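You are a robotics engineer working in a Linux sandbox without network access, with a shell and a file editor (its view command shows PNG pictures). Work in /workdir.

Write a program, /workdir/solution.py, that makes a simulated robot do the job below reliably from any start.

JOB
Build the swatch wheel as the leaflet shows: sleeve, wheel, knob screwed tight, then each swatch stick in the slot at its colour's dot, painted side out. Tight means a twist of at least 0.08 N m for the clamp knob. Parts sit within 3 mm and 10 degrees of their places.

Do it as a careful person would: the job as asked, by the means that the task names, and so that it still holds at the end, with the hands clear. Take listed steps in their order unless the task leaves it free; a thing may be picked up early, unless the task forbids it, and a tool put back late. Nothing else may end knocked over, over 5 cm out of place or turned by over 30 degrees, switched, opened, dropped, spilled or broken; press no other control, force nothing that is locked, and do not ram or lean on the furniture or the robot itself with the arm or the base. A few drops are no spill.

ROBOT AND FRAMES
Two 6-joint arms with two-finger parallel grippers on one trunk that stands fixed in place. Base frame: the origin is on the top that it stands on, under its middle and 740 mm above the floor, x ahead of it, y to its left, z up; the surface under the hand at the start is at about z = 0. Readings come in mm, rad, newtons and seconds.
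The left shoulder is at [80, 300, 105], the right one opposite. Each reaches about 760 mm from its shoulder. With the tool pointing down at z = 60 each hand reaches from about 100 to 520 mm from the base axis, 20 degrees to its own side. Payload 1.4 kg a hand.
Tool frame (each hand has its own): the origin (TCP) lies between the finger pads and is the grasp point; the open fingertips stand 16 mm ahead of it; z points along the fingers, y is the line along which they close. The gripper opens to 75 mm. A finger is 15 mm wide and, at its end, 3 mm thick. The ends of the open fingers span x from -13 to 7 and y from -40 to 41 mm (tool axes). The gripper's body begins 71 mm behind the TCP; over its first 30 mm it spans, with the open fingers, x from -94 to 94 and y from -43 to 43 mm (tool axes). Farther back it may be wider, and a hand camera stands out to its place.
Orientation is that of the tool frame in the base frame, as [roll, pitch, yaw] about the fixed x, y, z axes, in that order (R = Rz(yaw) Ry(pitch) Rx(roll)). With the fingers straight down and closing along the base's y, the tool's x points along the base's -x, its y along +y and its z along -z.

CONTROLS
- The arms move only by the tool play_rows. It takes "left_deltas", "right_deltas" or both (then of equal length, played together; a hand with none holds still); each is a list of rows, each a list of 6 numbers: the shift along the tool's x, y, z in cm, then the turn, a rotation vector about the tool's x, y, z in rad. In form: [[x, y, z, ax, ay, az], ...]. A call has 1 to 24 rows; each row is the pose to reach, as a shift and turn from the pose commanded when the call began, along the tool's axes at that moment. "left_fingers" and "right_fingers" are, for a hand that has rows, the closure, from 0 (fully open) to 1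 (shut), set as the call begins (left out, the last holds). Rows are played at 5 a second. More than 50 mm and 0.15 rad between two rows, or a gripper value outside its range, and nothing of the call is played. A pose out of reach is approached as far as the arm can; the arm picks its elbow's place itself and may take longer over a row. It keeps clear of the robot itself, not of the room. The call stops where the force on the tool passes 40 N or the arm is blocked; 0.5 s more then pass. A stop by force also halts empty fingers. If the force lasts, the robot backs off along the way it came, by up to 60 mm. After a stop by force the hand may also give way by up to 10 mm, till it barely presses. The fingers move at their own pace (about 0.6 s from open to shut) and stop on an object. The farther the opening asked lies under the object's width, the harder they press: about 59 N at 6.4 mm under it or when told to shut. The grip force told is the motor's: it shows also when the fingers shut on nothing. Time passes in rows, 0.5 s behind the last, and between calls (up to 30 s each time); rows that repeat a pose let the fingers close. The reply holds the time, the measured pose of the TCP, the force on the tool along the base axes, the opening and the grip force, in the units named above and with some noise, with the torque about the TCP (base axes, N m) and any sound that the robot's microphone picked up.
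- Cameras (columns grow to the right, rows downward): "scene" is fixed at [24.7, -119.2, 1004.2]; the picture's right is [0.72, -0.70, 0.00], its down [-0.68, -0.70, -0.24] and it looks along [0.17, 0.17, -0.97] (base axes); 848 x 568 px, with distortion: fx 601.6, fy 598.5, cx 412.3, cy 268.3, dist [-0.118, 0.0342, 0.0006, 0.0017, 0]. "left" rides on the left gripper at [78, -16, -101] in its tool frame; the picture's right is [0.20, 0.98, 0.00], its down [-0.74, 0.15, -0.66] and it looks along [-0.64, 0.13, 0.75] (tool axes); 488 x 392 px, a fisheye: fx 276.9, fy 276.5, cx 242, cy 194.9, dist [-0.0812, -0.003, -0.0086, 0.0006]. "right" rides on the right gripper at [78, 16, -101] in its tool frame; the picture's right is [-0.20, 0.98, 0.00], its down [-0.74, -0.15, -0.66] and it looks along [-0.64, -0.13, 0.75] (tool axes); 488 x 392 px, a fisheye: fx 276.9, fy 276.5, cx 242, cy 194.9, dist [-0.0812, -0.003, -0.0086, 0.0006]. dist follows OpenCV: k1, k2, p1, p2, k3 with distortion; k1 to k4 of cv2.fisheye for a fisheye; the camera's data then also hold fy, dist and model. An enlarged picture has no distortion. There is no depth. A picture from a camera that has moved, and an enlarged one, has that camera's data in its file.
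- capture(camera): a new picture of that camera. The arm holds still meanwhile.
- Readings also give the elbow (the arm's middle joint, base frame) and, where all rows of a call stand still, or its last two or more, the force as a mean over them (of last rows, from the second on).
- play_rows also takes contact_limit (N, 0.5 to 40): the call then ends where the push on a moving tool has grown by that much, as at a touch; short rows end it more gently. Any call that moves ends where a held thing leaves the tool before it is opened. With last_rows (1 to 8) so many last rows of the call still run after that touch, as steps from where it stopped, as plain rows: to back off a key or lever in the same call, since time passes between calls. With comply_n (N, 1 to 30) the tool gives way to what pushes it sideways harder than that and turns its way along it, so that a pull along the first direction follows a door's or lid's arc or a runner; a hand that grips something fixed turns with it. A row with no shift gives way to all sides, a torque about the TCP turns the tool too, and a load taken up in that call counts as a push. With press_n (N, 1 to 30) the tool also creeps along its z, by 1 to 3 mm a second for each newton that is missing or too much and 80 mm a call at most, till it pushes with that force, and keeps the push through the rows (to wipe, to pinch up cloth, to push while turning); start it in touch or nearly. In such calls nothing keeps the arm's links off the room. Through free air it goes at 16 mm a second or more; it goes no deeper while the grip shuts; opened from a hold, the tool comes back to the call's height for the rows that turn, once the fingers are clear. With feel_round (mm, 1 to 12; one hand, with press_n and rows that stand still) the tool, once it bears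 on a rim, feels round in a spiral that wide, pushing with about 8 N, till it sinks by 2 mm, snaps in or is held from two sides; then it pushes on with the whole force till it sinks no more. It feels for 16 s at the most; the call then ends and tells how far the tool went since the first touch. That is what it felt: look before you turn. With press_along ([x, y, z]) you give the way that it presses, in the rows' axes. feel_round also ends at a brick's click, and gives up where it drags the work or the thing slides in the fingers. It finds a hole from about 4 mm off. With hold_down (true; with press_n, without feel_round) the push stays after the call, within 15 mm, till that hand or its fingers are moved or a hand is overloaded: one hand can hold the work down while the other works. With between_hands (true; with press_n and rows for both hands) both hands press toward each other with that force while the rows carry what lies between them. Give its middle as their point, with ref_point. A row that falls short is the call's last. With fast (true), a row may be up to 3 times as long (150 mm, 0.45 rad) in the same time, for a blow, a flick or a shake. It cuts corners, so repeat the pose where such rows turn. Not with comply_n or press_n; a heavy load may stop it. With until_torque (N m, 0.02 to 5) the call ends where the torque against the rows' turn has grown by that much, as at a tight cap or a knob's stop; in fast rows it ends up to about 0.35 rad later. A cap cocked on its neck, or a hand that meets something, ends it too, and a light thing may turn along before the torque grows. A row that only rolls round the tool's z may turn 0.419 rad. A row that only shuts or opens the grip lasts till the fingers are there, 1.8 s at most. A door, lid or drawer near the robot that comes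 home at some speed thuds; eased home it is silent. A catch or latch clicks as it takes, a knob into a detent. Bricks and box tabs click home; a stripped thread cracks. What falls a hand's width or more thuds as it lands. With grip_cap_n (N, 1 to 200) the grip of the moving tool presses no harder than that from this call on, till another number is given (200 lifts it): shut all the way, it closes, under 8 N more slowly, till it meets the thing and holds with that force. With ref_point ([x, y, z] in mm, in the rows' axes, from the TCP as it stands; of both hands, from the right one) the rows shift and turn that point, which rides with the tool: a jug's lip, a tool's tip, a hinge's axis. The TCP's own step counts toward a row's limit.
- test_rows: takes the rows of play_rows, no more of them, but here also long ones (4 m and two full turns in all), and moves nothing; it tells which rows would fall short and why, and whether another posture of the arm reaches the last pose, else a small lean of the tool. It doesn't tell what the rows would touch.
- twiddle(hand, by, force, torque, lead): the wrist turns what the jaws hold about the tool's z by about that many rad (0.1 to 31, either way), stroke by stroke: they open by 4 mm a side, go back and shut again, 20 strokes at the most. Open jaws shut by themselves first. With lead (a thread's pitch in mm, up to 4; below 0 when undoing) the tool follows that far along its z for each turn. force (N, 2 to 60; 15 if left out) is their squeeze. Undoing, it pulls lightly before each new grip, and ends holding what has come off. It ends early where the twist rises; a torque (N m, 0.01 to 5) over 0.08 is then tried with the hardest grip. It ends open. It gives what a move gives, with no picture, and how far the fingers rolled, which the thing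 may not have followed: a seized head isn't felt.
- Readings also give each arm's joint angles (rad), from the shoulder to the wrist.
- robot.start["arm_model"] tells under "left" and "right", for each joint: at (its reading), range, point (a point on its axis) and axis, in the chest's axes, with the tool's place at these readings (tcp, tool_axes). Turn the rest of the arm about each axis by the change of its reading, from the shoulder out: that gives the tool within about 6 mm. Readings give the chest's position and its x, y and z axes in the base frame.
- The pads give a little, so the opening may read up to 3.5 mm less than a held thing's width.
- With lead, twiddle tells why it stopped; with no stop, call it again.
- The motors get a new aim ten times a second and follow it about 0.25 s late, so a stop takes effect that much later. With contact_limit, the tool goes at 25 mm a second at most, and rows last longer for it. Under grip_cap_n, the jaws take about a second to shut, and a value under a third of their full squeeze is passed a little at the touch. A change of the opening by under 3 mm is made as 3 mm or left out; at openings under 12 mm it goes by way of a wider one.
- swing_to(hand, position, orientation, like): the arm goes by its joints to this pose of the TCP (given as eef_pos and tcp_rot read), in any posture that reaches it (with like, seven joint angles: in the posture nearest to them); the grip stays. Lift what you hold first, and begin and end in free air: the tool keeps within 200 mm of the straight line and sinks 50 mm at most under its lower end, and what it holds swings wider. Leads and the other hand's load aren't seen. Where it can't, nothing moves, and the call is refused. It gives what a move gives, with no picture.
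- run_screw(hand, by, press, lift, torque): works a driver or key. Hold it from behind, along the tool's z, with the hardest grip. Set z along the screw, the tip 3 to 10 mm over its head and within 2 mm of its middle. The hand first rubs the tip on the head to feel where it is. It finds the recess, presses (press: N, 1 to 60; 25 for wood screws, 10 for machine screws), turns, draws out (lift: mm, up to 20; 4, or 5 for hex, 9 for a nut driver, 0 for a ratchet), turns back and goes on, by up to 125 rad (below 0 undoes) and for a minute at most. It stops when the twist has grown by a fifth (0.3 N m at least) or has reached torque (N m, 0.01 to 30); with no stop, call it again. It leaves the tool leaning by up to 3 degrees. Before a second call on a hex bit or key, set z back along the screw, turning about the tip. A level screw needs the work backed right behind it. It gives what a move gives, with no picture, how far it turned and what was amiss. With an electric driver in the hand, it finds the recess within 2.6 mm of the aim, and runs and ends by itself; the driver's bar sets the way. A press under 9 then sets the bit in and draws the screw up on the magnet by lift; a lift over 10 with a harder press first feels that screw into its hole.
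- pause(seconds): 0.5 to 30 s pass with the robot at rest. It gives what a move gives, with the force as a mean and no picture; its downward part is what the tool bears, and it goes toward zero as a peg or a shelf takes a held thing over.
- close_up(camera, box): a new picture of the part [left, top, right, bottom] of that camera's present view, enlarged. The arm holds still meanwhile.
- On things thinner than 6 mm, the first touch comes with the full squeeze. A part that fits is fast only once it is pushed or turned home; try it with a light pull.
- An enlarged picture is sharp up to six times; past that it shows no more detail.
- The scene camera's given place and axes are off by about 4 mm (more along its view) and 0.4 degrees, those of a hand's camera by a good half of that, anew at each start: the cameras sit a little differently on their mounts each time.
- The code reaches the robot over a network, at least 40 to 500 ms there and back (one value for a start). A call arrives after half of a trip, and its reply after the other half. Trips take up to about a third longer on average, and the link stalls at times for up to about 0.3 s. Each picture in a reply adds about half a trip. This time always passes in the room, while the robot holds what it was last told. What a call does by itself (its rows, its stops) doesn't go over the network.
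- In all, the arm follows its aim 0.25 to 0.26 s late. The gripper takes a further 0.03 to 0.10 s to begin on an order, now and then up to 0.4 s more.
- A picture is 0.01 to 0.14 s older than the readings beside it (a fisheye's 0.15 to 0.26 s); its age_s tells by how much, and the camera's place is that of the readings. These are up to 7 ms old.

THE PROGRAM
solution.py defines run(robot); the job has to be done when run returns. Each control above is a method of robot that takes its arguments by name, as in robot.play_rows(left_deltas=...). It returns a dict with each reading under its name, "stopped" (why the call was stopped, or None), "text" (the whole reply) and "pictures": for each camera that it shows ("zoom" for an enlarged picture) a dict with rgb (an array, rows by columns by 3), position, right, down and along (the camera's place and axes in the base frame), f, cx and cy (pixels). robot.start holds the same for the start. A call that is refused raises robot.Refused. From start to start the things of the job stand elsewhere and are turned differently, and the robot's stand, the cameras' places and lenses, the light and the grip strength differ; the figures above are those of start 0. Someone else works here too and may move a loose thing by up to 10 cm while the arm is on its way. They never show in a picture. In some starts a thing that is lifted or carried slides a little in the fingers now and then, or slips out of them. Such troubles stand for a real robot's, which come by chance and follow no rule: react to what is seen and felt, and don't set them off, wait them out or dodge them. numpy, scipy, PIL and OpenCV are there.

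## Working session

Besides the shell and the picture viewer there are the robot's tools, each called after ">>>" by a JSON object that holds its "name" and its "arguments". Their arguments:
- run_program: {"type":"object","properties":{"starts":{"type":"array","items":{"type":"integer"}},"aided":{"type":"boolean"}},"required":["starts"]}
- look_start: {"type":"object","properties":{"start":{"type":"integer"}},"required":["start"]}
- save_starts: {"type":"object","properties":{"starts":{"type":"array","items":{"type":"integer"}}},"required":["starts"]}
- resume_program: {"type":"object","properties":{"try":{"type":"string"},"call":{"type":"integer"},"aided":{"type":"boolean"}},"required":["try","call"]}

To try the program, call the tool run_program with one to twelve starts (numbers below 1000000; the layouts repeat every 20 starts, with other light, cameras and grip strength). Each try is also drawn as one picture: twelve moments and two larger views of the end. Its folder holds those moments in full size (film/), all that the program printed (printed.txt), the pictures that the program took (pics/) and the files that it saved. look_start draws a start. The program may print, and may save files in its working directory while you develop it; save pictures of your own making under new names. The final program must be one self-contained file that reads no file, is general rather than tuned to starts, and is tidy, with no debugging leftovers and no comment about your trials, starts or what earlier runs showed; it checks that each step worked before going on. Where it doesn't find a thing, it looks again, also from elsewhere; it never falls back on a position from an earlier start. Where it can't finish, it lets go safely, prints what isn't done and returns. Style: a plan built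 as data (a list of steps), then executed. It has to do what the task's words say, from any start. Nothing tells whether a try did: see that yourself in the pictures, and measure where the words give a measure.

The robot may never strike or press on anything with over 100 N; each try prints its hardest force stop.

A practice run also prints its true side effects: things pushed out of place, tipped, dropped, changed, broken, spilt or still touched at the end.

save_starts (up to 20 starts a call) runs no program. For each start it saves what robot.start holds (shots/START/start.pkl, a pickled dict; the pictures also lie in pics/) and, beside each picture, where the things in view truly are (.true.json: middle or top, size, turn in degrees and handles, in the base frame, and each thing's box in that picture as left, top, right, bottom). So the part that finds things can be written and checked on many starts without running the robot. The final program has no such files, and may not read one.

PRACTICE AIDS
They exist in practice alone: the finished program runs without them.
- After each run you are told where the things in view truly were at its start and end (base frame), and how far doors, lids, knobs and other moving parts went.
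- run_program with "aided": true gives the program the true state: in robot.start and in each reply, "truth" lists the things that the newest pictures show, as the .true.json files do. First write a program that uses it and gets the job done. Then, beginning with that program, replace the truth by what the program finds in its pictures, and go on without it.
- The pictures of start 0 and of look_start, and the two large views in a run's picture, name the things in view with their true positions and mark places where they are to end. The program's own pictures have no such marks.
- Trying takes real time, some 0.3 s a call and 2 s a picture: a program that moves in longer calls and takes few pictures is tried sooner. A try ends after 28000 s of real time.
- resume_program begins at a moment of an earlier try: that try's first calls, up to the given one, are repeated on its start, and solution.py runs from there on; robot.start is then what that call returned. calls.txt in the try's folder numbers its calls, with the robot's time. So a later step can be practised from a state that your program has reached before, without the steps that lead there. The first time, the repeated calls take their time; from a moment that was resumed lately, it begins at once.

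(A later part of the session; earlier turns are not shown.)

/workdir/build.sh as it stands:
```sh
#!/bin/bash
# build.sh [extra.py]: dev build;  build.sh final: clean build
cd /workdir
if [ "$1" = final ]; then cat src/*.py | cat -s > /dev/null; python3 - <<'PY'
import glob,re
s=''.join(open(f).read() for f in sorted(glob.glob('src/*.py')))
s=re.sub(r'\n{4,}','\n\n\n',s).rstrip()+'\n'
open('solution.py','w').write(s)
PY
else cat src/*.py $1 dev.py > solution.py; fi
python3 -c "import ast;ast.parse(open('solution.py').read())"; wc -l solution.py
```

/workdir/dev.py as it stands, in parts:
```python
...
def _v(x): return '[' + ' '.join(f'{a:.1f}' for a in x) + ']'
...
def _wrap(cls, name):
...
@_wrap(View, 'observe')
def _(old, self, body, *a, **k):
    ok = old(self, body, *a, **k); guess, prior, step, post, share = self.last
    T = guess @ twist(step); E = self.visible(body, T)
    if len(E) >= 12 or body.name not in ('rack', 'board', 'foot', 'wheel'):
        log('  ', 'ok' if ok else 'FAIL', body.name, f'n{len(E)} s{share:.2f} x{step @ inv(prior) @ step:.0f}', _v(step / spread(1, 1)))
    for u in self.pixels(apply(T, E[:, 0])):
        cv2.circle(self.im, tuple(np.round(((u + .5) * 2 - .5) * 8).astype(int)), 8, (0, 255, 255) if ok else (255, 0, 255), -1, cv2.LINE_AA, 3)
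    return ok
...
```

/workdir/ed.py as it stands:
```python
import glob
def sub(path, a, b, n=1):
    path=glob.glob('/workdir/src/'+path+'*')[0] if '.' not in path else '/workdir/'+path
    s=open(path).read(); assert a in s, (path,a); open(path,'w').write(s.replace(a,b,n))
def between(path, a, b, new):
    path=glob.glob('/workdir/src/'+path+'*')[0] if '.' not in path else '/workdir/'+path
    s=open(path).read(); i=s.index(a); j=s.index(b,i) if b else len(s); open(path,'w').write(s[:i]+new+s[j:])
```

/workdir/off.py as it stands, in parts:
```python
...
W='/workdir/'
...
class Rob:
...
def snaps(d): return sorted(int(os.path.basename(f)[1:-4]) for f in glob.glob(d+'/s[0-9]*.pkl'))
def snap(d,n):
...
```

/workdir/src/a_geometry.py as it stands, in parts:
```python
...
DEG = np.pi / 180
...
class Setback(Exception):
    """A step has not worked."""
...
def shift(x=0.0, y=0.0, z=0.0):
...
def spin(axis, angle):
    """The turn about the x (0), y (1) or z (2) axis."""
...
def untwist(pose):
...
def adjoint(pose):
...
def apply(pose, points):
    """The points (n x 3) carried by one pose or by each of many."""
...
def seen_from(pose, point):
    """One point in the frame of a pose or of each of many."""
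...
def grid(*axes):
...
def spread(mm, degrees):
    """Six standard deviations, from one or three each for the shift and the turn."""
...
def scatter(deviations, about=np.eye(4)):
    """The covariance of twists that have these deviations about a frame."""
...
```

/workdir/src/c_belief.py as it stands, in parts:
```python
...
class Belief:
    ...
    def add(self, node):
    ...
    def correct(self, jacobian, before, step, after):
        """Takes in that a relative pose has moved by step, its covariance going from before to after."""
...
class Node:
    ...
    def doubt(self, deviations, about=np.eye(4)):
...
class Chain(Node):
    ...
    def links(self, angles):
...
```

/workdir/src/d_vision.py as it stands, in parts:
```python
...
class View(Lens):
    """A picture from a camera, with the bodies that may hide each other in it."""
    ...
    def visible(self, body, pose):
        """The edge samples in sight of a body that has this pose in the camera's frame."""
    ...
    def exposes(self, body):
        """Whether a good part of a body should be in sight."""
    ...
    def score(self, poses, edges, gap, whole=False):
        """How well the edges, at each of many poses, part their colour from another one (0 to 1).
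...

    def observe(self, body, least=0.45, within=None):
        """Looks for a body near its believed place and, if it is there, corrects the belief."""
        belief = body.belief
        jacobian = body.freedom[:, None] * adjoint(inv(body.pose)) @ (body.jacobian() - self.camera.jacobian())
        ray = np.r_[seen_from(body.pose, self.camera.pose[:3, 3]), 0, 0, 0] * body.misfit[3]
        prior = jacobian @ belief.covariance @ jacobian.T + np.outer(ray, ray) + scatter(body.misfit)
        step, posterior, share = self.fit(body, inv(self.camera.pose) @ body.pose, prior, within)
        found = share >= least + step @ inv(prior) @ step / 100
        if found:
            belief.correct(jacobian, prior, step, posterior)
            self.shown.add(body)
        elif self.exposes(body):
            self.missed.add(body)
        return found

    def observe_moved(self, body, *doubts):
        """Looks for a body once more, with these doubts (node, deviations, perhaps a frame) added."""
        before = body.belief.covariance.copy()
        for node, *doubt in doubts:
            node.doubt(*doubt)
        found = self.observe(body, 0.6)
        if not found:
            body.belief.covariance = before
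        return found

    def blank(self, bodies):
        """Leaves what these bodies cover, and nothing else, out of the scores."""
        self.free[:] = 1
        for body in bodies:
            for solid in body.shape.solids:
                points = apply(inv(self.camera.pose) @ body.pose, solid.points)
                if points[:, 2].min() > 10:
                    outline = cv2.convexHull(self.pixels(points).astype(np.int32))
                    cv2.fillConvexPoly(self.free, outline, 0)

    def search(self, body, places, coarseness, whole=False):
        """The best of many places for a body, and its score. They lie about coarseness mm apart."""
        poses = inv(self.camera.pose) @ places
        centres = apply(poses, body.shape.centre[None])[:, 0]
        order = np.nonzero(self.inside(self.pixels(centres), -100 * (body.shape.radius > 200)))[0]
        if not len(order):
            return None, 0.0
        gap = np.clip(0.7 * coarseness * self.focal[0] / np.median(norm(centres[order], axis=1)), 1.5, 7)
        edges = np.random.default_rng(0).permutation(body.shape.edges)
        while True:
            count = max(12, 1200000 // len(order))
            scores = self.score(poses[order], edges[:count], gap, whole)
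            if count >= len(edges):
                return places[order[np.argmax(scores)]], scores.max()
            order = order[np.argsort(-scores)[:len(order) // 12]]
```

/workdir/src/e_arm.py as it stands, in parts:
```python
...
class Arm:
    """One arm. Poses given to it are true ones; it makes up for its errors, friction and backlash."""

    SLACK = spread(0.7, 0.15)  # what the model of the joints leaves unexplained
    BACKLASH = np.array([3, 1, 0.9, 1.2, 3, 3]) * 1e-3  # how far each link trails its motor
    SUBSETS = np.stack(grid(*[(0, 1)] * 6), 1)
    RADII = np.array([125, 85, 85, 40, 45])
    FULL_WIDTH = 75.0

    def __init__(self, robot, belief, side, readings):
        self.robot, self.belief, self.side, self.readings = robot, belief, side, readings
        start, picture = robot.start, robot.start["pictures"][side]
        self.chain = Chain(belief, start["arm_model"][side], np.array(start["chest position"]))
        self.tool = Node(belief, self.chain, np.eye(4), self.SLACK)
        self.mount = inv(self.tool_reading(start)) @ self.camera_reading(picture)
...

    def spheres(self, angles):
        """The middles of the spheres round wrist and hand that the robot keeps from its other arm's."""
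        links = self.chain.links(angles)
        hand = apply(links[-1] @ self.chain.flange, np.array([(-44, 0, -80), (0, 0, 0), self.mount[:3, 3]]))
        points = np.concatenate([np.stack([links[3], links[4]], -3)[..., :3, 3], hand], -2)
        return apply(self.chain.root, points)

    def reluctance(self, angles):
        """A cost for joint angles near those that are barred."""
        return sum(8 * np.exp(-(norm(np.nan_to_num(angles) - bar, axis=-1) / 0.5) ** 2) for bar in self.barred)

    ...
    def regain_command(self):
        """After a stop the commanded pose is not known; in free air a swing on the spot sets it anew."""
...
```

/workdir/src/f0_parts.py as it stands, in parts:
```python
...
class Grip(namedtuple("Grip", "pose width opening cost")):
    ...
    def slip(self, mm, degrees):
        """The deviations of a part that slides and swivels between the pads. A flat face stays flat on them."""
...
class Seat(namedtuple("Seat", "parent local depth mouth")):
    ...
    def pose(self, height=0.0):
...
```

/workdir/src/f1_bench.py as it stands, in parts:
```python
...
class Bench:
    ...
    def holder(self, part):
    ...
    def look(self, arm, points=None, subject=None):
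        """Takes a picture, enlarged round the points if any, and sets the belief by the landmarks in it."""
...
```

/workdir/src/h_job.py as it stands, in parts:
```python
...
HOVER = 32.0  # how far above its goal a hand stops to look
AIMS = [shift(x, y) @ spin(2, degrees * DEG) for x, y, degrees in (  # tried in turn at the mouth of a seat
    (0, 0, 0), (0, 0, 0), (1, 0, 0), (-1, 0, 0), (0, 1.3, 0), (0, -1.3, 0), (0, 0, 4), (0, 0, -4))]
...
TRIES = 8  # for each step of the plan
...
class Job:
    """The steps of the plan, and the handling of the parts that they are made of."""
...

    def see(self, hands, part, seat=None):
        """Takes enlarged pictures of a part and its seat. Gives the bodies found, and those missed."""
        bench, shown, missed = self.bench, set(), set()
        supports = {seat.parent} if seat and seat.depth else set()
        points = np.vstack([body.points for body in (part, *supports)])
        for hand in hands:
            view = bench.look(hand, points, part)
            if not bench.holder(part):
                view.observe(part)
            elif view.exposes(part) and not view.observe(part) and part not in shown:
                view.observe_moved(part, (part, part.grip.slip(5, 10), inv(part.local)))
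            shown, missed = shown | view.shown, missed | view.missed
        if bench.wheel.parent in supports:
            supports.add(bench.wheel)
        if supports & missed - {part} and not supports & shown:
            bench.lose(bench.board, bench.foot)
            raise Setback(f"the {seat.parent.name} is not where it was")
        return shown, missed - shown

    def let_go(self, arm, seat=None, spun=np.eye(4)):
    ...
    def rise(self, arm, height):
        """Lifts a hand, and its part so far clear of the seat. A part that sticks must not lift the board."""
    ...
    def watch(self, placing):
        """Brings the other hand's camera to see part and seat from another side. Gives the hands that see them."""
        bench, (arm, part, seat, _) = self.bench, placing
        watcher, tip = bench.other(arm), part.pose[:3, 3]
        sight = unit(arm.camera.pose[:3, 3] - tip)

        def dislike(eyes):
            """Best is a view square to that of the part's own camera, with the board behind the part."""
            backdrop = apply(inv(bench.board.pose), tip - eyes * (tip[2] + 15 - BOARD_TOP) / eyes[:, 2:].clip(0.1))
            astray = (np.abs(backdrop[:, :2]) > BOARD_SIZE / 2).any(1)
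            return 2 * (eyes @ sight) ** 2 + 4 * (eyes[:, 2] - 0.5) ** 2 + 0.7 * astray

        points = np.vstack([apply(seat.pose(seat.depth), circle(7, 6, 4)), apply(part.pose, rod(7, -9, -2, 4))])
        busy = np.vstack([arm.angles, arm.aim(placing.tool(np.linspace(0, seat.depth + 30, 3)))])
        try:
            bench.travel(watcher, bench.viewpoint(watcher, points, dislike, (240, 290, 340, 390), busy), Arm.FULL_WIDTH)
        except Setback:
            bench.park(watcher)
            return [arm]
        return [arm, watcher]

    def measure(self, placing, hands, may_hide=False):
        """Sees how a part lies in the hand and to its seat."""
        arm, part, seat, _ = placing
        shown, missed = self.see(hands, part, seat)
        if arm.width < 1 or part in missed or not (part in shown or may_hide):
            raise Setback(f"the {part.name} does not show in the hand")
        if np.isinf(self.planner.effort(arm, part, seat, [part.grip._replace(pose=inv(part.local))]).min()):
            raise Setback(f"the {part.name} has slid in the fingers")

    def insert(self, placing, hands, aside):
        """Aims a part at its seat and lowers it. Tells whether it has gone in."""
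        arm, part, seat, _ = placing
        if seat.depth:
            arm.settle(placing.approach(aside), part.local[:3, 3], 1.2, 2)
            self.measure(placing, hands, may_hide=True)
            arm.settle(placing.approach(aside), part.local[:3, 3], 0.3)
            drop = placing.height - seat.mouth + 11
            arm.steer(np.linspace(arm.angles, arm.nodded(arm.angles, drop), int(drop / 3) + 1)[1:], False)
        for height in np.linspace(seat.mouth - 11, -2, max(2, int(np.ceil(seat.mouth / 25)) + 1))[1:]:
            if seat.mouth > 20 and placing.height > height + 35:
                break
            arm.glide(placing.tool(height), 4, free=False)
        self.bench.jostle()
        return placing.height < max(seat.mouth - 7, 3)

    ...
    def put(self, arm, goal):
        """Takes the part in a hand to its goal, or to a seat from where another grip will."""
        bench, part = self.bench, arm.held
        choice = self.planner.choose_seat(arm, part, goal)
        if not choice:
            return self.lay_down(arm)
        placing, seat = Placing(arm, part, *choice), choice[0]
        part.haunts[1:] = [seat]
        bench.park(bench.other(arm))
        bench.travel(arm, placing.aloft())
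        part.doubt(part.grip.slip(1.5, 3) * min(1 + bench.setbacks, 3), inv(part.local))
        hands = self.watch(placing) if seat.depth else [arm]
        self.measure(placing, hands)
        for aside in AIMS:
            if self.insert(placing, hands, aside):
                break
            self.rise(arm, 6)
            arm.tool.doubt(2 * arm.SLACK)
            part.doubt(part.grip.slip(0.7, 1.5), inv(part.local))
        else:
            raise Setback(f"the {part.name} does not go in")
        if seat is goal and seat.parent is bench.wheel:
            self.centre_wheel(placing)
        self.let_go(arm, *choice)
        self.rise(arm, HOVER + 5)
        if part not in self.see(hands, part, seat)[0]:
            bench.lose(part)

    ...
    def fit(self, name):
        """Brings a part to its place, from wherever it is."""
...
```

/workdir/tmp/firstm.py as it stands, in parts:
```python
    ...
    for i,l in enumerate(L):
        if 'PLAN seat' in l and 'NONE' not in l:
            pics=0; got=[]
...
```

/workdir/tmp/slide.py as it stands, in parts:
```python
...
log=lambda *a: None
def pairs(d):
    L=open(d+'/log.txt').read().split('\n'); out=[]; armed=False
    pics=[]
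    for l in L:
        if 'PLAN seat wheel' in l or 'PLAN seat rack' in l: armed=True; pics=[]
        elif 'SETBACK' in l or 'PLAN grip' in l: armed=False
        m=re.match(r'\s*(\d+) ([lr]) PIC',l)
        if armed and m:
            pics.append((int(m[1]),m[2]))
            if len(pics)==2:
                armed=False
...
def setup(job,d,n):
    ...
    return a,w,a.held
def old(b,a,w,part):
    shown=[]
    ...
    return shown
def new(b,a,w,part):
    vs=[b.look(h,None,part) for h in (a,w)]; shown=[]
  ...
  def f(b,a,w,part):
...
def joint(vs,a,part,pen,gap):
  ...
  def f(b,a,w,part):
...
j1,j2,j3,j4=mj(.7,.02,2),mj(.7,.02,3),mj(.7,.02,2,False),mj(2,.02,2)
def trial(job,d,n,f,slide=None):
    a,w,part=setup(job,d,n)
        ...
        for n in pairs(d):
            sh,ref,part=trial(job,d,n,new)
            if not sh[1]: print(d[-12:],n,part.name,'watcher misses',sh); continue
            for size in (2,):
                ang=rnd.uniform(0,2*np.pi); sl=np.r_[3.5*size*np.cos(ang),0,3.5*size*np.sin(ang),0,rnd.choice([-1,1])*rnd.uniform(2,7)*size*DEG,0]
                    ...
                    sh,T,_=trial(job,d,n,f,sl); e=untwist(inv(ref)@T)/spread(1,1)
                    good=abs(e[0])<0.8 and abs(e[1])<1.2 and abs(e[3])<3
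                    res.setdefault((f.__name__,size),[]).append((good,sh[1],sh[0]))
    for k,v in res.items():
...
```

```bash
cd /workdir && python3 - <<'E'
from ed import *
between('d_','''    def observe(self, body, least=0.45, within=None):''','''    def blank(self, bodies):''','''    def match(self, body, within=None):
        """Fits a body near its believed place. Gives the worth of the fit, and the correction that it brings."""
        jacobian = body.freedom[:, None] * adjoint(inv(body.pose)) @ (body.jacobian() - self.camera.jacobian())
        ray = np.r_[seen_from(body.pose, self.camera.pose[:3, 3]), 0, 0, 0] * body.misfit[3]
        prior = jacobian @ body.belief.covariance @ jacobian.T + np.outer(ray, ray) + scatter(body.misfit)
        step, posterior, share = self.fit(body, inv(self.camera.pose) @ body.pose, prior, within)
        return share - step @ inv(prior) @ step / 100, (jacobian, prior, step, posterior)

    def observe(self, body, least=0.45, within=None):
        """Looks for a body near its believed place and, if it is there, corrects the belief."""
        worth, correction = self.match(body, within)
        if worth >= least:
            body.belief.correct(*correction)
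            self.shown.add(body)
        elif self.exposes(body):
            self.missed.add(body)
        return worth >= least

    def observe_moved(self, body, *doubts, least=0.6):
        """Looks for a body once more, with these doubts (node, deviations, perhaps a frame) added."""
        before = body.belief.covariance.copy()
        for node, *doubt in doubts:
            node.doubt(*doubt)
        found = self.observe(body, least)
        if not found:
            body.belief.covariance = before
        return found

    def observe_held(self, part):
        """Looks for a part in a hand. If it fits badly there, every slide between the pads is tried."""
        before, worth = part.local, self.match(part)[0]
        if worth < 0.7:
            tool = inv(self.camera.pose) @ part.parent.pose
            edges = self.visible(part, tool @ before)
            x, z, swivel = grid(*[np.linspace(-1, 1, count) for count in (19, 19, 31)])
            slides = shift(13.5 * x, 0, 13.5 * z) @ spin(1, 30 * DEG * swivel) @ before
            scores = self.score(tool @ slides, edges[::1 + len(edges) // 60], 2)
            part.local = slides[np.argmax(scores - 0.025 * (x ** 2 + z ** 2 + swivel ** 2))]
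            if self.observe_moved(part, (part, part.grip.slip(1.5, 3), inv(part.local)), least=max(worth + 0.1, 0.45)):
                return
            part.local = before
        self.observe(part)

''')
between('h_','''    def see(self, hands, part, seat=None):''','''        if bench.wheel.parent in supports:''','''    def see(self, hands, part, seat=None):
        """Takes enlarged pictures of a part and its seat. Gives the bodies found, and the first camera's misses."""
        bench, shown = self.bench, set()
        supports = {seat.parent} if seat and seat.depth else set()
        points = np.vstack([body.points for body in (part, *supports)])
        views = [bench.look(hand, points, part) for hand in hands]
        for view in views:
            if not bench.holder(part) or part in shown:
                view.observe(part)
            elif view.exposes(part):
                view.observe_held(part)
            shown |= view.shown
        missed = set.union(*(view.missed for view in views))
''')
sub('h_','''        return shown, missed - shown
''','''        return shown, views[0].missed - views[0].shown
''')
sub('h_','return [arm, watcher]','return [watcher, arm]')
sub('h_','''        """Brings the other hand's camera to see part and seat from another side. Gives the hands that see them."""''','''        """Brings the other hand's camera to see part and seat from aside. Gives the hands that look, best first."""''')
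between('h_','''    def measure(self, placing, hands, may_hide=False):''','''        if np.isinf(''','''    def measure(self, placing, hands, aloft):
        """Sees how a part lies in the hand and to its seat. Only aloft does it have to be in plain sight."""
        arm, part, seat, _ = placing
        shown, missed = self.see(hands, part, seat)
        unseen = part in missed or part not in shown if aloft else part in missed - shown
        if arm.width < 1 or unseen:
            raise Setback(f"the {part.name} does not show in the hand")
''')
sub('h_','self.measure(placing, hands, may_hide=True)','self.measure(placing, hands, aloft=False)')
between('h_','''        part.doubt(part.grip.slip(1.5, 3) * min(1 + bench.setbacks, 3), inv(part.local))''','''        else:
            raise Setback(f"the {part.name} does not go in")''','''        hands = self.watch(placing) if seat.depth else [arm]
        for aside in AIMS:
            part.doubt(part.grip.slip(1.5, 3), inv(part.local))
            self.measure(placing, hands, aloft=True)
            if self.insert(placing, hands, aside):
                break
            self.rise(arm, part.loft)
            arm.tool.doubt(2 * arm.SLACK)
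''')
sub('h_','''                self.rise(arm, HOVER + 5)
            arm.regain_command()
''','''                self.rise(arm, HOVER + 5)
''')
sub('e_','RADII = np.array([125, 85, 85, 40, 45])','RADII = np.array([75, 75, 75, 75, 125, 85, 85, 40, 45])')
between('e_','''    def spheres(self, angles):''','''    def reluctance(''','''    def spheres(self, angles):
        """The middles of the spheres, from upper arm to hand, that the robot keeps from its other arm's."""
        *joints, last = self.chain.links(angles)
        shoulder, elbow, wrist, neck = (joint[..., :3, 3] for joint in joints[1:])
        limb = [(2 * shoulder + elbow) / 3, (shoulder + 2 * elbow) / 3, elbow, (elbow + wrist) / 2, wrist, neck]
        hand = apply(last @ self.chain.flange, np.array([(-44, 0, -80), (0, 0, 0), self.mount[:3, 3]]))
        return apply(self.chain.root, np.concatenate([np.stack(limb, -2), hand], -2))

''')
E
sed -n '/def see/,/def let_go/p' src/h_job.py; sed -n 126,200p dev.py | grep -n -E "measure|see|insert|watch" | cut -c1-200; grep -n -E "observe|fit|see" mock.py | cut -c1-200
```

```text
    def see(self, hands, part, seat=None):
        """Takes enlarged pictures of a part and its seat. Gives the bodies found, and the first camera's misses."""
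        bench, shown = self.bench, set()
        supports = {seat.parent} if seat and seat.depth else set()
        points = np.vstack([body.points for body in (part, *supports)])
        views = [bench.look(hand, points, part) for hand in hands]
        for view in views:
            if not bench.holder(part) or part in shown:
                view.observe(part)
            elif view.exposes(part):
                view.observe_held(part)
            shown |= view.shown
        missed = set.union(*(view.missed for view in views))
        if bench.wheel.parent in supports:
            supports.add(bench.wheel)
        if supports & missed - {part} and not supports & shown:
            bench.lose(bench.board, bench.foot)
            raise Setback(f"the {seat.parent.name} is not where it was")
        return shown, views[0].missed - views[0].shown

    def let_go(self, arm, seat=None, spun=np.eye(4)):
1:@_wrap(Job, 'insert')
18:@_wrap(Job, 'watch')
23:@_wrap(Scout, 'unseen')
25:    r = old(self, parts); log('INSPECTED, unseen:', [p.name for p in r]); return r
42:Scout.spot=_spot; View.observe=lambda s,b,*a,**k:s.shown.add(b) or True; Scout.balance=lambda *a:None
```

```bash
cd /workdir && python3 - <<'E'
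from ed import *
between('h_','''    def see(self, hands, part, seat=None):''','''        if bench.wheel.parent in supports:''','''    def see(self, hands, part, seat=None):
        """Takes enlarged pictures of a part and its seat. Gives the bodies found, and those missed.

        For a part in a hand the first camera that has it in plain sight decides whether it is there.
        """
        bench, shown, missed = self.bench, set(), set()
        supports = {seat.parent} if seat and seat.depth else set()
        points = np.vstack([body.points for body in (part, *supports)])
        for view in [bench.look(hand, points, part) for hand in hands]:
            if not bench.holder(part) or part in shown:
                view.observe(part)
            elif part not in missed and view.exposes(part):
                view.observe_held(part)
            shown, missed = shown | view.shown, missed | view.missed
''')
sub('h_','return shown, views[0].missed - views[0].shown','return shown, missed - shown')
between('h_','''    def measure(self, placing, hands, aloft):''','''        if np.isinf(''','''    def measure(self, placing, hands, may_hide=False):
        """Sees how a part lies in the hand and to its seat."""
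        arm, part, seat, _ = placing
        shown, missed = self.see(hands, part, seat)
        if arm.width < 1 or part in missed or not (part in shown or may_hide):
            raise Setback(f"the {part.name} does not show in the hand")
''')
sub('h_','self.measure(placing, hands, aloft=False)','self.measure(placing, hands, may_hide=True)')
sub('h_','self.measure(placing, hands, aloft=True)','self.measure(placing, hands)')
s=open('dev.py').read()
s=s.replace("def _(old, self, body, *a, **k):\n    ok = old(self, body, *a, **k); guess","def _(old, self, body, *a, **k):\n    ok = old(self, body, *a, **k); guess")
s+='''
@_wrap(View, 'observe_held')
def _(old, self, part):
    before = part.local; old(self, part); d = untwist(part.local @ inv(before)) / spread(1, 1)
    if norm((part.local - before)[:3, 3]) > 3.5: log('   SLID', part.name, d)
'''
open('dev.py','w').write(s)
m=open('mock.py').read().replace("View.observe=lambda","View.observe_held=View.observe=lambda"); open('mock.py','w').write(m)
E
cat > tmp/low.py <<'E'
import sys; args=sys.argv[1:]; sys.argv=sys.argv[:1]
exec(open('/workdir/tmp/slide.py').read())
cnt={}
for d in args:
    d='/workdir/'+d; job=Job(Rob(d)); b=job.bench; ns=snaps(d); al=pairs(d)
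    for n in ns:
        if n+1 not in ns: continue
        try: a,w,part=setup(job,d,n)
        except Exception as e: continue
        if not part or snap(d,n)[0]==snap(d,n+1)[0]: continue
        before=part.local.copy(); kind=('aloft' if n in al else 'low', part.name if part not in b.sticks else 'stick')
        look=b.look; vs=[]
        b.look=lambda h,p,s: vs.append(look(h,None,s)) or vs[-1]
        sh,ms=job.see([w,a],part,None); b.look=look
        tip=(part.local-before)[:3,3]
        k=kind+('watcher' if part in vs[0].shown else 'own' if part in sh else 'missed' if part in ms else 'hidden',); cnt[k]=cnt.get(k,0)+1
        if k[2]!='watcher' or norm(tip)>(3.5 if kind[0]=='aloft' else 1.8): print(d[-11:],n,part.name,k,_v(tip),'%.2f'%vs[0].last[-1])
print(cnt)
E
python3 tmp/low.py runs/022_start4* runs/022_start5* runs/027_start201 > tmp/o1.txt 2>&1 & python3 tmp/low.py runs/021_*  > tmp/o2.txt 2>&1; wait; cat tmp/o1.txt tmp/o2.txt | cut -c1-420
```

```text
022_start46 28 sleeve ('low', 'sleeve', 'watcher') [2.0 0.6 -3.3] 0.95
022_start46 85 knob ('low', 'knob', 'watcher') [1.0 0.3 -1.6] 0.90
022_start46 330 teal ('low', 'stick', 'watcher') [2.1 0.2 -0.4] 0.84
022_start49 44 sleeve ('low', 'sleeve', 'watcher') [1.1 0.2 -3.7] 0.94
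022_start49 95 knob ('low', 'knob', 'watcher') [0.2 0.1 -2.5] 0.91
022_start49 243 purple ('low', 'stick', 'own') [-0.1 0.0 -0.1] 1.00
022_start50 30 sleeve ('low', 'sleeve', 'watcher') [1.5 -0.5 -2.8] 0.95
022_start51 29 sleeve ('low', 'sleeve', 'watcher') [2.5 -0.2 -4.4] 0.95
022_start51 82 knob ('low', 'knob', 'watcher') [1.6 0.1 -3.0] 0.87
022_start51 204 pink ('aloft', 'stick', 'watcher') [-3.8 0.7 -0.5] 1.00
022_start58 29 sleeve ('low', 'sleeve', 'watcher') [3.1 0.5 -4.9] 0.83
022_start58 82 knob ('low', 'knob', 'watcher') [0.9 0.2 -1.9] 0.84
022_start59 28 sleeve ('low', 'sleeve', 'watcher') [4.1 -0.0 -4.0] 0.80
27_start201 27 sleeve ('low', 'sleeve', 'watcher') [-0.0 -0.0 -3.7] 0.97
27_start201 56 wheel ('low', 'wheel', 'watcher') [2.9 0.2 -2.4] 0.80
27_start201 85 knob ('low', 'knob', 'watcher') [1.1 0.3 -1.6] 0.89
27_start201 204 pink ('aloft', 'stick', 'watcher') [-8.2 0.5 -3.6] 0.95
27_start201 211 pink ('aloft', 'stick', 'watcher') [2.7 -0.2 -4.6] 0.93
27_start201 218 pink ('aloft', 'stick', 'watcher') [4.8 -0.8 -8.7] 0.92
27_start201 361 teal ('low', 'stick', 'watcher') [2.2 0.2 -0.6] 0.89
{('low', 'sleeve', 'watcher'): 14, ('low', 'wheel', 'watcher'): 12, ('low', 'knob', 'watcher'): 13, ('aloft', 'stick', 'watcher'): 83, ('low', 'stick', 'watcher'): 79, ('low', 'stick', 'own'): 1}
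021_start40 229 purple ('aloft', 'stick', 'watcher') [-10.0 -1.0 2.2] 0.81
021_start40 455 brown ('aloft', 'stick', 'hidden') [0.0 0.0 0.0] 0.89
021_start40 459 brown ('low', 'stick', 'hidden') [-0.0 0.0 0.0] 0.92
021_start40 466 brown ('low', 'stick', 'hidden') [0.0 -0.0 -0.0] 0.92
021_start40 475 brown ('low', 'stick', 'hidden') [0.1 -0.0 -0.1] 0.92
021_start40 483 brown ('low', 'stick', 'hidden') [-0.0 0.0 0.0] 0.95
021_start41 27 sleeve ('low', 'sleeve', 'missed') [0.0 0.0 0.0] 0.49
021_start41 30 sleeve ('low', 'sleeve', 'watcher') [-10.3 0.3 5.5] 0.67
021_start41 38 sleeve ('low', 'sleeve', 'watcher') [-10.4 0.7 4.4] 0.55
021_start41 46 sleeve ('low', 'sleeve', 'watcher') [10.9 -0.6 -7.4] 0.97
021_start41 49 sleeve ('low', 'sleeve', 'watcher') [2.8 1.0 -7.3] 0.97
021_start41 115 knob ('low', 'knob', 'watcher') [1.7 0.4 -1.6] 0.87
021_start41 265 purple ('low', 'stick', 'watcher') [-1.5 0.1 -3.4] 0.84
021_start41 277 purple ('low', 'stick', 'watcher') [-0.3 0.1 -2.3] 0.85
021_start42 50 sleeve ('low', 'sleeve', 'watcher') [1.7 0.1 -1.3] 0.96
021_start42 323 teal ('low', 'stick', 'own') [-0.1 -0.0 -0.0] 0.92
021_start43 29 sleeve ('low', 'sleeve', 'watcher') [0.8 0.4 -2.9] 0.91
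021_start43 57 wheel ('low', 'wheel', 'watcher') [0.9 0.3 3.7] 0.59
021_start43 108 knob ('low', 'knob', 'watcher') [0.8 0.4 -1.8] 0.90
021_start43 459 black ('low', 'stick', 'hidden') [0.0 -0.0 -0.0] 1.00
021_start44 30 sleeve ('low', 'sleeve', 'watcher') [2.4 0.6 -4.2] 0.84
021_start44 385 teal ('low', 'stick', 'watcher') [2.8 -0.1 1.5] 0.79
021_start44 491 black ('low', 'stick', 'hidden') [-0.0 -0.0 -0.1] 0.97
021_start45 73 sleeve ('low', 'sleeve', 'watcher') [0.9 0.6 -4.7] 0.56
{('low', 'sleeve', 'watcher'): 14, ('low', 'wheel', 'watcher'): 12, ('low', 'knob', 'watcher'): 12, ('aloft', 'stick', 'watcher'): 89, ('low', 'stick', 'watcher'): 83, ('aloft', 'stick', 'hidden'): 1, ('low', 'stick', 'hidden'): 6, ('low', 'sleeve', 'missed'): 1, ('low', 'stick', 'own'): 1}
```

```bash
cd /workdir && cat > tmp/show.py <<'E'
import sys; args=sys.argv[1:]; sys.argv=sys.argv[:1]
exec(open('/workdir/tmp/slide.py').read())
ims=[]
for arg in args:
    d,n=arg.split(':'); n=int(n); d='/workdir/runs/'+d; job=Job(Rob(d)); b=job.bench
    a,w,part=setup(job,d,n); look=b.look; vs=[]
    b.look=lambda h,p,s: vs.append(look(h,None,s)) or vs[-1]
    job.see([w,a],part,None); ims.append(np.vstack([cv2.resize(v.im,(340,340),interpolation=cv2.INTER_AREA) for v in vs]))
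cv2.imwrite('/workdir/tmp/m.jpg',np.hstack(ims))
E
python3 tmp/show.py 021_start41:27 021_start41:30 021_start41:46 021_start45:73 2>&1 | tail -3; grep -E "sleeve|SETBACK|BLOCKED" runs/021_start41/log.txt | head -24 | cut -c1-120
```

```text
 12       search sleeve 12470 score 0.55 [426.0 -152.0 8.1 0.0 0.0 0.0] 0.3s
 12    ok sleeve n56 s1.00 x0 [1.3 0.6 -0.7 -0.1 -0.1 -0.0]
 18 ===== fit sleeve
 18 PLAN grip sleeve right open 50 q [26.0 10.0 101.0 37.0 14.0 23.0] tilt 35 0.1s
 20    ok sleeve n56 s0.91 x2 [3.5 1.2 -0.7 -0.1 -0.2 -0.0]
 22    ok sleeve n56 s0.91 x1 [0.1 -0.5 0.6 -0.1 0.3 -0.0]
 27    ok sleeve n47 s0.77 x4 [-2.1 -0.2 0.8 -1.9 1.8 -0.0]
 28    FAIL sleeve n39 s0.43 x7 [-3.3 -1.2 0.7 0.1 0.6 0.0]
 28    FAIL sleeve n40 s0.52 x5 [10.2 0.4 -7.6 0.6 -2.7 0.0]
 30    ok sleeve n48 s0.86 x2 [-0.7 0.2 0.3 0.9 0.0 -0.0]
 31    FAIL sleeve n39 s0.42 x0 [-0.1 0.0 0.1 0.1 0.4 -0.0]
 31    ok sleeve n43 s0.75 x7 [12.3 1.5 1.7 1.6 0.9 -0.0]
 35 BLOCKED sleeve 2
 38    FAIL sleeve n45 s0.47 x10 [-2.9 -2.4 -2.7 -3.1 3.0 0.0]
 38    FAIL sleeve n45 s0.54 x3 [-8.2 -1.6 -3.8 -2.2 0.3 -0.0]
 39    FAIL sleeve n43 s0.40 x6 [-2.5 -3.1 0.6 -1.8 -0.2 0.0]
 39    FAIL sleeve n43 s0.53 x6 [10.3 0.8 3.7 0.6 2.1 0.0]
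 39 SETBACK the sleeve does not show in the hand
 46    ok sleeve n47 s0.59 x13 [-7.8 -1.5 -4.4 -1.7 3.6 -0.0]
 47    FAIL sleeve n42 s0.24 x12 [-1.6 1.1 -0.0 -0.5 -2.1 -0.0]
 47    FAIL sleeve n41 s0.51 x6 [-7.1 0.1 5.6 -0.8 -5.8 0.0]
 49    ok sleeve n47 s0.68 x2 [-0.7 0.0 -0.0 -0.1 -0.4 -0.0]
 50    FAIL sleeve n42 s0.08 x4 [1.5 -0.7 -0.3 0.1 -0.2 0.0]
 50    ok sleeve n35 s0.79 x5 [-6.8 0.7 4.0 -0.5 -5.6 0.0]
```

View /workdir/tmp/m.jpg

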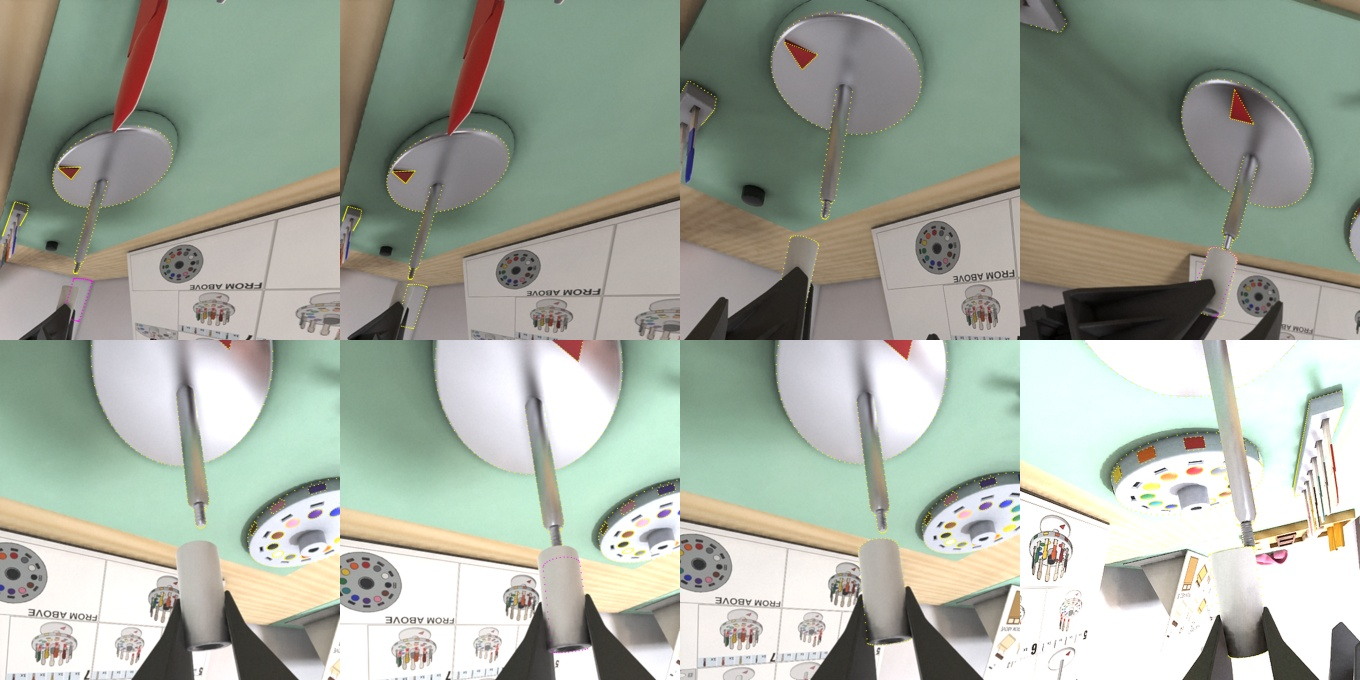

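```bash
cd /workdir && python3 - <<'E'
from ed import *
between('d_','''    def observe_moved(self, body, *doubts, least=0.6):''','''    def blank(self, bodies):''','''    def observe_moved(self, body, *doubts):
        """Looks for a body once more, with these doubts (node, deviations) added."""
        before = body.belief.covariance.copy()
        for node, deviations in doubts:
            node.doubt(deviations)
        if not self.observe(body, 0.6):
            body.belief.covariance = before

''')
sub('d_','''            order = order[np.argsort(-scores)[:len(order) // 12]]
''','''            order = order[np.argsort(-scores)[:len(order) // 12]]


def follow_slide(views, part):
    """If a part in a hand fits badly in one of the views, tries it at every slide between the pads."""
    worths = [view.match(part)[0] for view in views]
    if min(worths, default=1) > 0.7:
        return
    x, z, swivel = grid(*[np.linspace(-1, 1, count) for count in (19, 19, 31)])
    slides = shift(13.5 * x, 0, 13.5 * z) @ spin(1, 30 * DEG * swivel) @ part.local
    scores = -0.025 * (x ** 2 + z ** 2 + swivel ** 2)
    for view in views:
        tool = inv(view.camera.pose) @ part.parent.pose
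        edges = view.visible(part, tool @ part.local)
        scores += view.score(tool @ slides, edges[::1 + len(edges) // 60], 2)
    before = part.local, part.belief.covariance.copy()
    part.local = slides[np.argmax(scores)]
    part.doubt(part.grip.slip(1, 2), inv(part.local))
    if sum(view.match(part)[0] for view in views) < sum(worths) + 0.1:
        part.local, part.belief.covariance = before
''')
between('h_','''    def see(self, hands, part, seat=None):''','''        if bench.wheel.parent in supports:''','''    def see(self, hands, part, seat=None):
        """Takes enlarged pictures of a part and its seat. Gives the bodies that any shows, and that any misses."""
        bench, shown, missed = self.bench, set(), set()
        supports = {seat.parent} if seat and seat.depth else set()
        points = np.vstack([body.points for body in (part, *supports)])
        views = [bench.look(hand, points, part) for hand in hands]
        if bench.holder(part):
            follow_slide([view for view in views if view.exposes(part)], part)
        for view in views:
            if view.exposes(part) or part in shown or not bench.holder(part):
                view.observe(part)
            shown, missed = shown | view.shown, missed | view.missed
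''')
sub('h_','return shown, missed - shown','return shown, missed')
sub('h_','''        """Sees how a part lies in the hand and to its seat."""
        arm, part, seat, _ = placing
        shown, missed = self.see(hands, part, seat)
        if arm.width < 1 or part in missed or not (part in shown or may_hide):
''','''        """Sees how a part lies in the hand and to its seat. In the last tries one camera's word will do."""
        arm, part, seat, _ = placing
        shown, missed = self.see(hands, part, seat)
        if self.bench.setbacks >= TRIES // 2:
            missed -= shown
        if arm.width < 1 or part in missed or not (part in shown or may_hide):
''')
s=open('dev.py').read()
s=s[:s.index("@_wrap(View, 'observe_held')")]+'''_follow0 = follow_slide
def follow_slide(views, part):
    before = part.local; _follow0(views, part)
    if part.local is not before: log('   SLID', part.name, untwist(part.local @ inv(before)) / spread(1, 1))
'''
open('dev.py','w').write(s)
m=open('mock.py').read().replace("View.observe_held=View.observe=lambda","follow_slide=lambda *a:None; View.observe=lambda"); open('mock.py','w').write(m)
s=open('tmp/low.py').read()
s=s.replace("k=kind+('watcher' if part in vs[0].shown else 'own' if part in sh else 'missed' if part in ms else 'hidden',)","k=kind+('/'.join('ok' if part in v.shown else 'MISS' if part in v.missed else '-' for v in vs),)").replace("k[2]!='watcher' or norm(tip)>(3.5 if kind[0]=='aloft' else 1.8)","'MISS' in k[2] or norm(tip)>(5.5 if kind[0]=='aloft' or kind[1]!='stick' else 2.5)")
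open('tmp/low.py','w').write(s)
E
grep -n "observe_moved" src/*.py | cut -c1-150
python3 tmp/low.py runs/022_start4* runs/022_start5* runs/027_start201 > tmp/o1.txt 2>&1 & python3 tmp/low.py runs/021_*  > tmp/o2.txt 2>&1; wait; cat tmp/o1.txt tmp/o2.txt | cut -c1-520
```

```text
src/d_vision.py:207:    def observe_moved(self, body, *doubts):
src/f1_bench.py:205:                    view.observe_moved(landmark, (arm.tool, 3 * arm.SLACK))
src/f1_bench.py:207:                    view.observe_moved(landmark, *self.looseness(8))
022_start58 29 sleeve ('low', 'sleeve', 'ok/ok') [3.1 0.5 -4.9] 0.83
022_start59 28 sleeve ('low', 'sleeve', 'ok/ok') [4.1 -0.0 -4.0] 0.80
27_start201 204 pink ('aloft', 'stick', 'ok/ok') [-8.3 0.2 -3.4] 0.96
27_start201 218 pink ('aloft', 'stick', 'ok/ok') [4.8 -0.8 -8.7] 0.92
{('low', 'sleeve', 'ok/ok'): 14, ('low', 'wheel', 'ok/ok'): 12, ('low', 'knob', 'ok/ok'): 13, ('aloft', 'stick', 'ok/ok'): 83, ('low', 'stick', 'ok/ok'): 77, ('low', 'stick', '-/ok'): 1, ('low', 'stick', 'ok/-'): 2}
021_start40 229 purple ('aloft', 'stick', 'ok/ok') [-10.0 -1.0 2.2] 0.81
021_start41 27 sleeve ('low', 'sleeve', 'MISS/ok') [1.3 0.0 -2.1] 0.36
021_start41 38 sleeve ('low', 'sleeve', 'ok/ok') [11.3 -0.6 -7.8] 0.72
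021_start41 46 sleeve ('low', 'sleeve', 'ok/ok') [10.9 -0.7 -7.4] 0.92
021_start41 49 sleeve ('low', 'sleeve', 'ok/ok') [2.8 0.9 -7.3] 0.92
021_start41 265 purple ('low', 'stick', 'ok/ok') [-1.5 0.1 -3.3] 0.84
021_start43 57 wheel ('low', 'wheel', 'MISS/ok') [1.4 0.3 2.8] 0.49
021_start43 330 blue ('low', 'stick', 'ok/ok') [1.8 -0.0 2.1] 0.79
{('low', 'sleeve', 'ok/ok'): 14, ('low', 'wheel', 'ok/ok'): 11, ('low', 'knob', 'ok/ok'): 12, ('aloft', 'stick', 'ok/ok'): 89, ('low', 'stick', 'ok/ok'): 83, ('aloft', 'stick', '-/-'): 1, ('low', 'stick', '-/-'): 6, ('low', 'sleeve', 'MISS/ok'): 1, ('low', 'stick', '-/ok'): 1, ('low', 'wheel', 'MISS/ok'): 1}
```

```bash
cd /workdir && python3 - <<'E'
s=open('tmp/slide.py').read()
s=s.replace("def trial(",'''def real(b,a,w,part):
    look=b.look; vs=[]
    b.look=lambda h,p,s: vs.append(look(h,None,s)) or vs[-1]
    sh,ms=JOB[0].see([w,a],part,None); del b.look
    return [part in sh, part in sh and part not in ms]
JOB=[None]
def trial(''',1).replace("    a,w,part=setup(job,d,n)\n    if slide","    JOB[0]=job; a,w,part=setup(job,d,n)\n    if slide").replace("for size in (2,):","for size in (2,3):").replace("'PLAN seat wheel' in l or 'PLAN seat rack' in l","'PLAN seat' in l").replace("sh,ref,part=trial(job,d,n,new)\n            if not sh[1]","sh,ref,part=trial(job,d,n,real)\n            if not sh[1]")
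s=s.replace("res.setdefault((f.__name__,size),[])","res.setdefault((f.__name__,size,part in job.bench.sticks),[])").replace("good=abs(e[0])<0.8 and abs(e[1])<1.2 and abs(e[3])<3","good=abs(e[0])<0.8 and abs(e[1])<1.2 and abs(e[3])<3 if part in job.bench.sticks else norm(e[:2])<1.3")
open('tmp/slide.py','w').write(s)
E
sed -i 's/^def new(/def _new(/; s/^def old(/def _old(/' tmp/slide.py; python3 tmp/slide.py real runs/022_start46 runs/022_start49  runs/027_start201 > tmp/o1.txt 2>&1 & python3 tmp/slide.py real runs/022_start58 runs/022_start50 runs/022_start51 > tmp/o2.txt 2>&1; wait; sort tmp/o1.txt; sort tmp/o2.txt; ./build.sh && timeout 300 python3 mock.py 0 2>&1 | tail -2
```

```text
('real', 2, False) 9 good 9 bad but watcher shown 0 bad, own only 0 none 0
('real', 2, True) 40 good 36 bad but watcher shown 4 bad, own only 0 none 0
('real', 3, False) 9 good 8 bad but watcher shown 1 bad, own only 0 none 0
('real', 3, True) 40 good 38 bad but watcher shown 2 bad, own only 0 none 0
('real', 2, False) 9 good 9 bad but watcher shown 0 bad, own only 0 none 0
('real', 2, True) 43 good 39 bad but watcher shown 4 bad, own only 0 none 0
('real', 3, False) 9 good 7 bad but watcher shown 2 bad, own only 0 none 0
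('real', 3, True) 43 good 42 bad but watcher shown 0 bad, own only 1 none 0
2119 solution.py
The swatch wheel is built.
```

```bash
cd /workdir && sed -i "s/^                    res.setdefault((f.__name__,size,part/                    if not good: print('bad',d[-3:],n,part.name,size,_v(sl\/spread(1,1)),'->',_v(e))\n&/; s/for size in (2,3):/for size in (2,2.01):/" tmp/slide.py; python3 tmp/slide.py real runs/022_start46 runs/022_start49  runs/027_start201 > tmp/o1.txt 2>&1 & python3 tmp/slide.py real runs/022_start58 runs/022_start50 runs/022_start51 > tmp/o2.txt 2>&1; wait; cat tmp/o1.txt tmp/o2.txt | grep -v False
```

```text
bad t46 199 pink 2 [-6.7 0.0 2.0 0.0 8.0 0.0] -> [0.0 0.3 0.2 3.1 -0.4 0.1]
bad t49 238 purple 2 [-0.3 0.0 7.0 0.0 -6.6 0.0] -> [-0.2 -1.5 -5.4 -3.8 0.6 0.0]
bad t49 521 yellow 2 [-2.5 0.0 6.5 0.0 -13.4 0.0] -> [-0.8 -0.6 -0.3 -0.3 0.7 0.2]
bad t49 521 yellow 2.01 [2.1 0.0 6.7 0.0 -14.0 0.0] -> [-0.8 -0.6 -0.3 -0.1 0.7 0.2]
bad 201 204 pink 2 [-6.6 0.0 2.3 0.0 -8.8 0.0] -> [0.1 0.2 0.1 3.3 -0.8 0.1]
bad 201 303 blue 2.01 [-7.0 0.0 -0.5 0.0 5.5 0.0] -> [-0.2 -1.4 0.8 -6.1 0.5 -0.1]
('real', 2, True) 40 good 36 bad but watcher shown 4 bad, own only 0 none 0
('real', 2.01, True) 40 good 38 bad but watcher shown 2 bad, own only 0 none 0
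bad t58 523 orange 2 [-3.7 0.0 -5.9 0.0 -11.7 0.0] -> [-0.2 1.5 -0.5 2.0 0.2 0.1]
bad t50 224 purple 2.01 [0.6 0.0 -7.0 0.0 -11.0 0.0] -> [-0.2 -1.4 4.1 1.1 0.1 -0.1]
bad t50 423 brown 2 [6.8 0.0 -1.5 0.0 -7.0 0.0] -> [-0.9 0.6 -0.9 -0.6 0.2 -0.4]
bad t51 236 purple 2 [-6.5 0.0 -2.7 0.0 -11.9 0.0] -> [0.7 7.1 2.5 1.6 -0.5 -0.1]
bad t51 236 purple 2.01 [-5.6 0.0 -4.3 0.0 -12.7 0.0] -> [0.6 6.4 0.2 3.4 -0.5 0.1]
bad t51 504 orange 2 [-5.5 0.0 -4.3 0.0 -8.3 0.0] -> [0.1 0.4 0.0 3.1 -0.0 -0.1]
bad t51 504 orange 2.01 [-2.8 0.0 -6.5 0.0 -5.6 0.0] -> [0.3 0.1 0.2 3.4 0.1 0.1]
('real', 2, True) 43 good 39 bad but watcher shown 4 bad, own only 0 none 0
('real', 2.01, True) 43 good 40 bad but watcher shown 3 bad, own only 0 none 0
```

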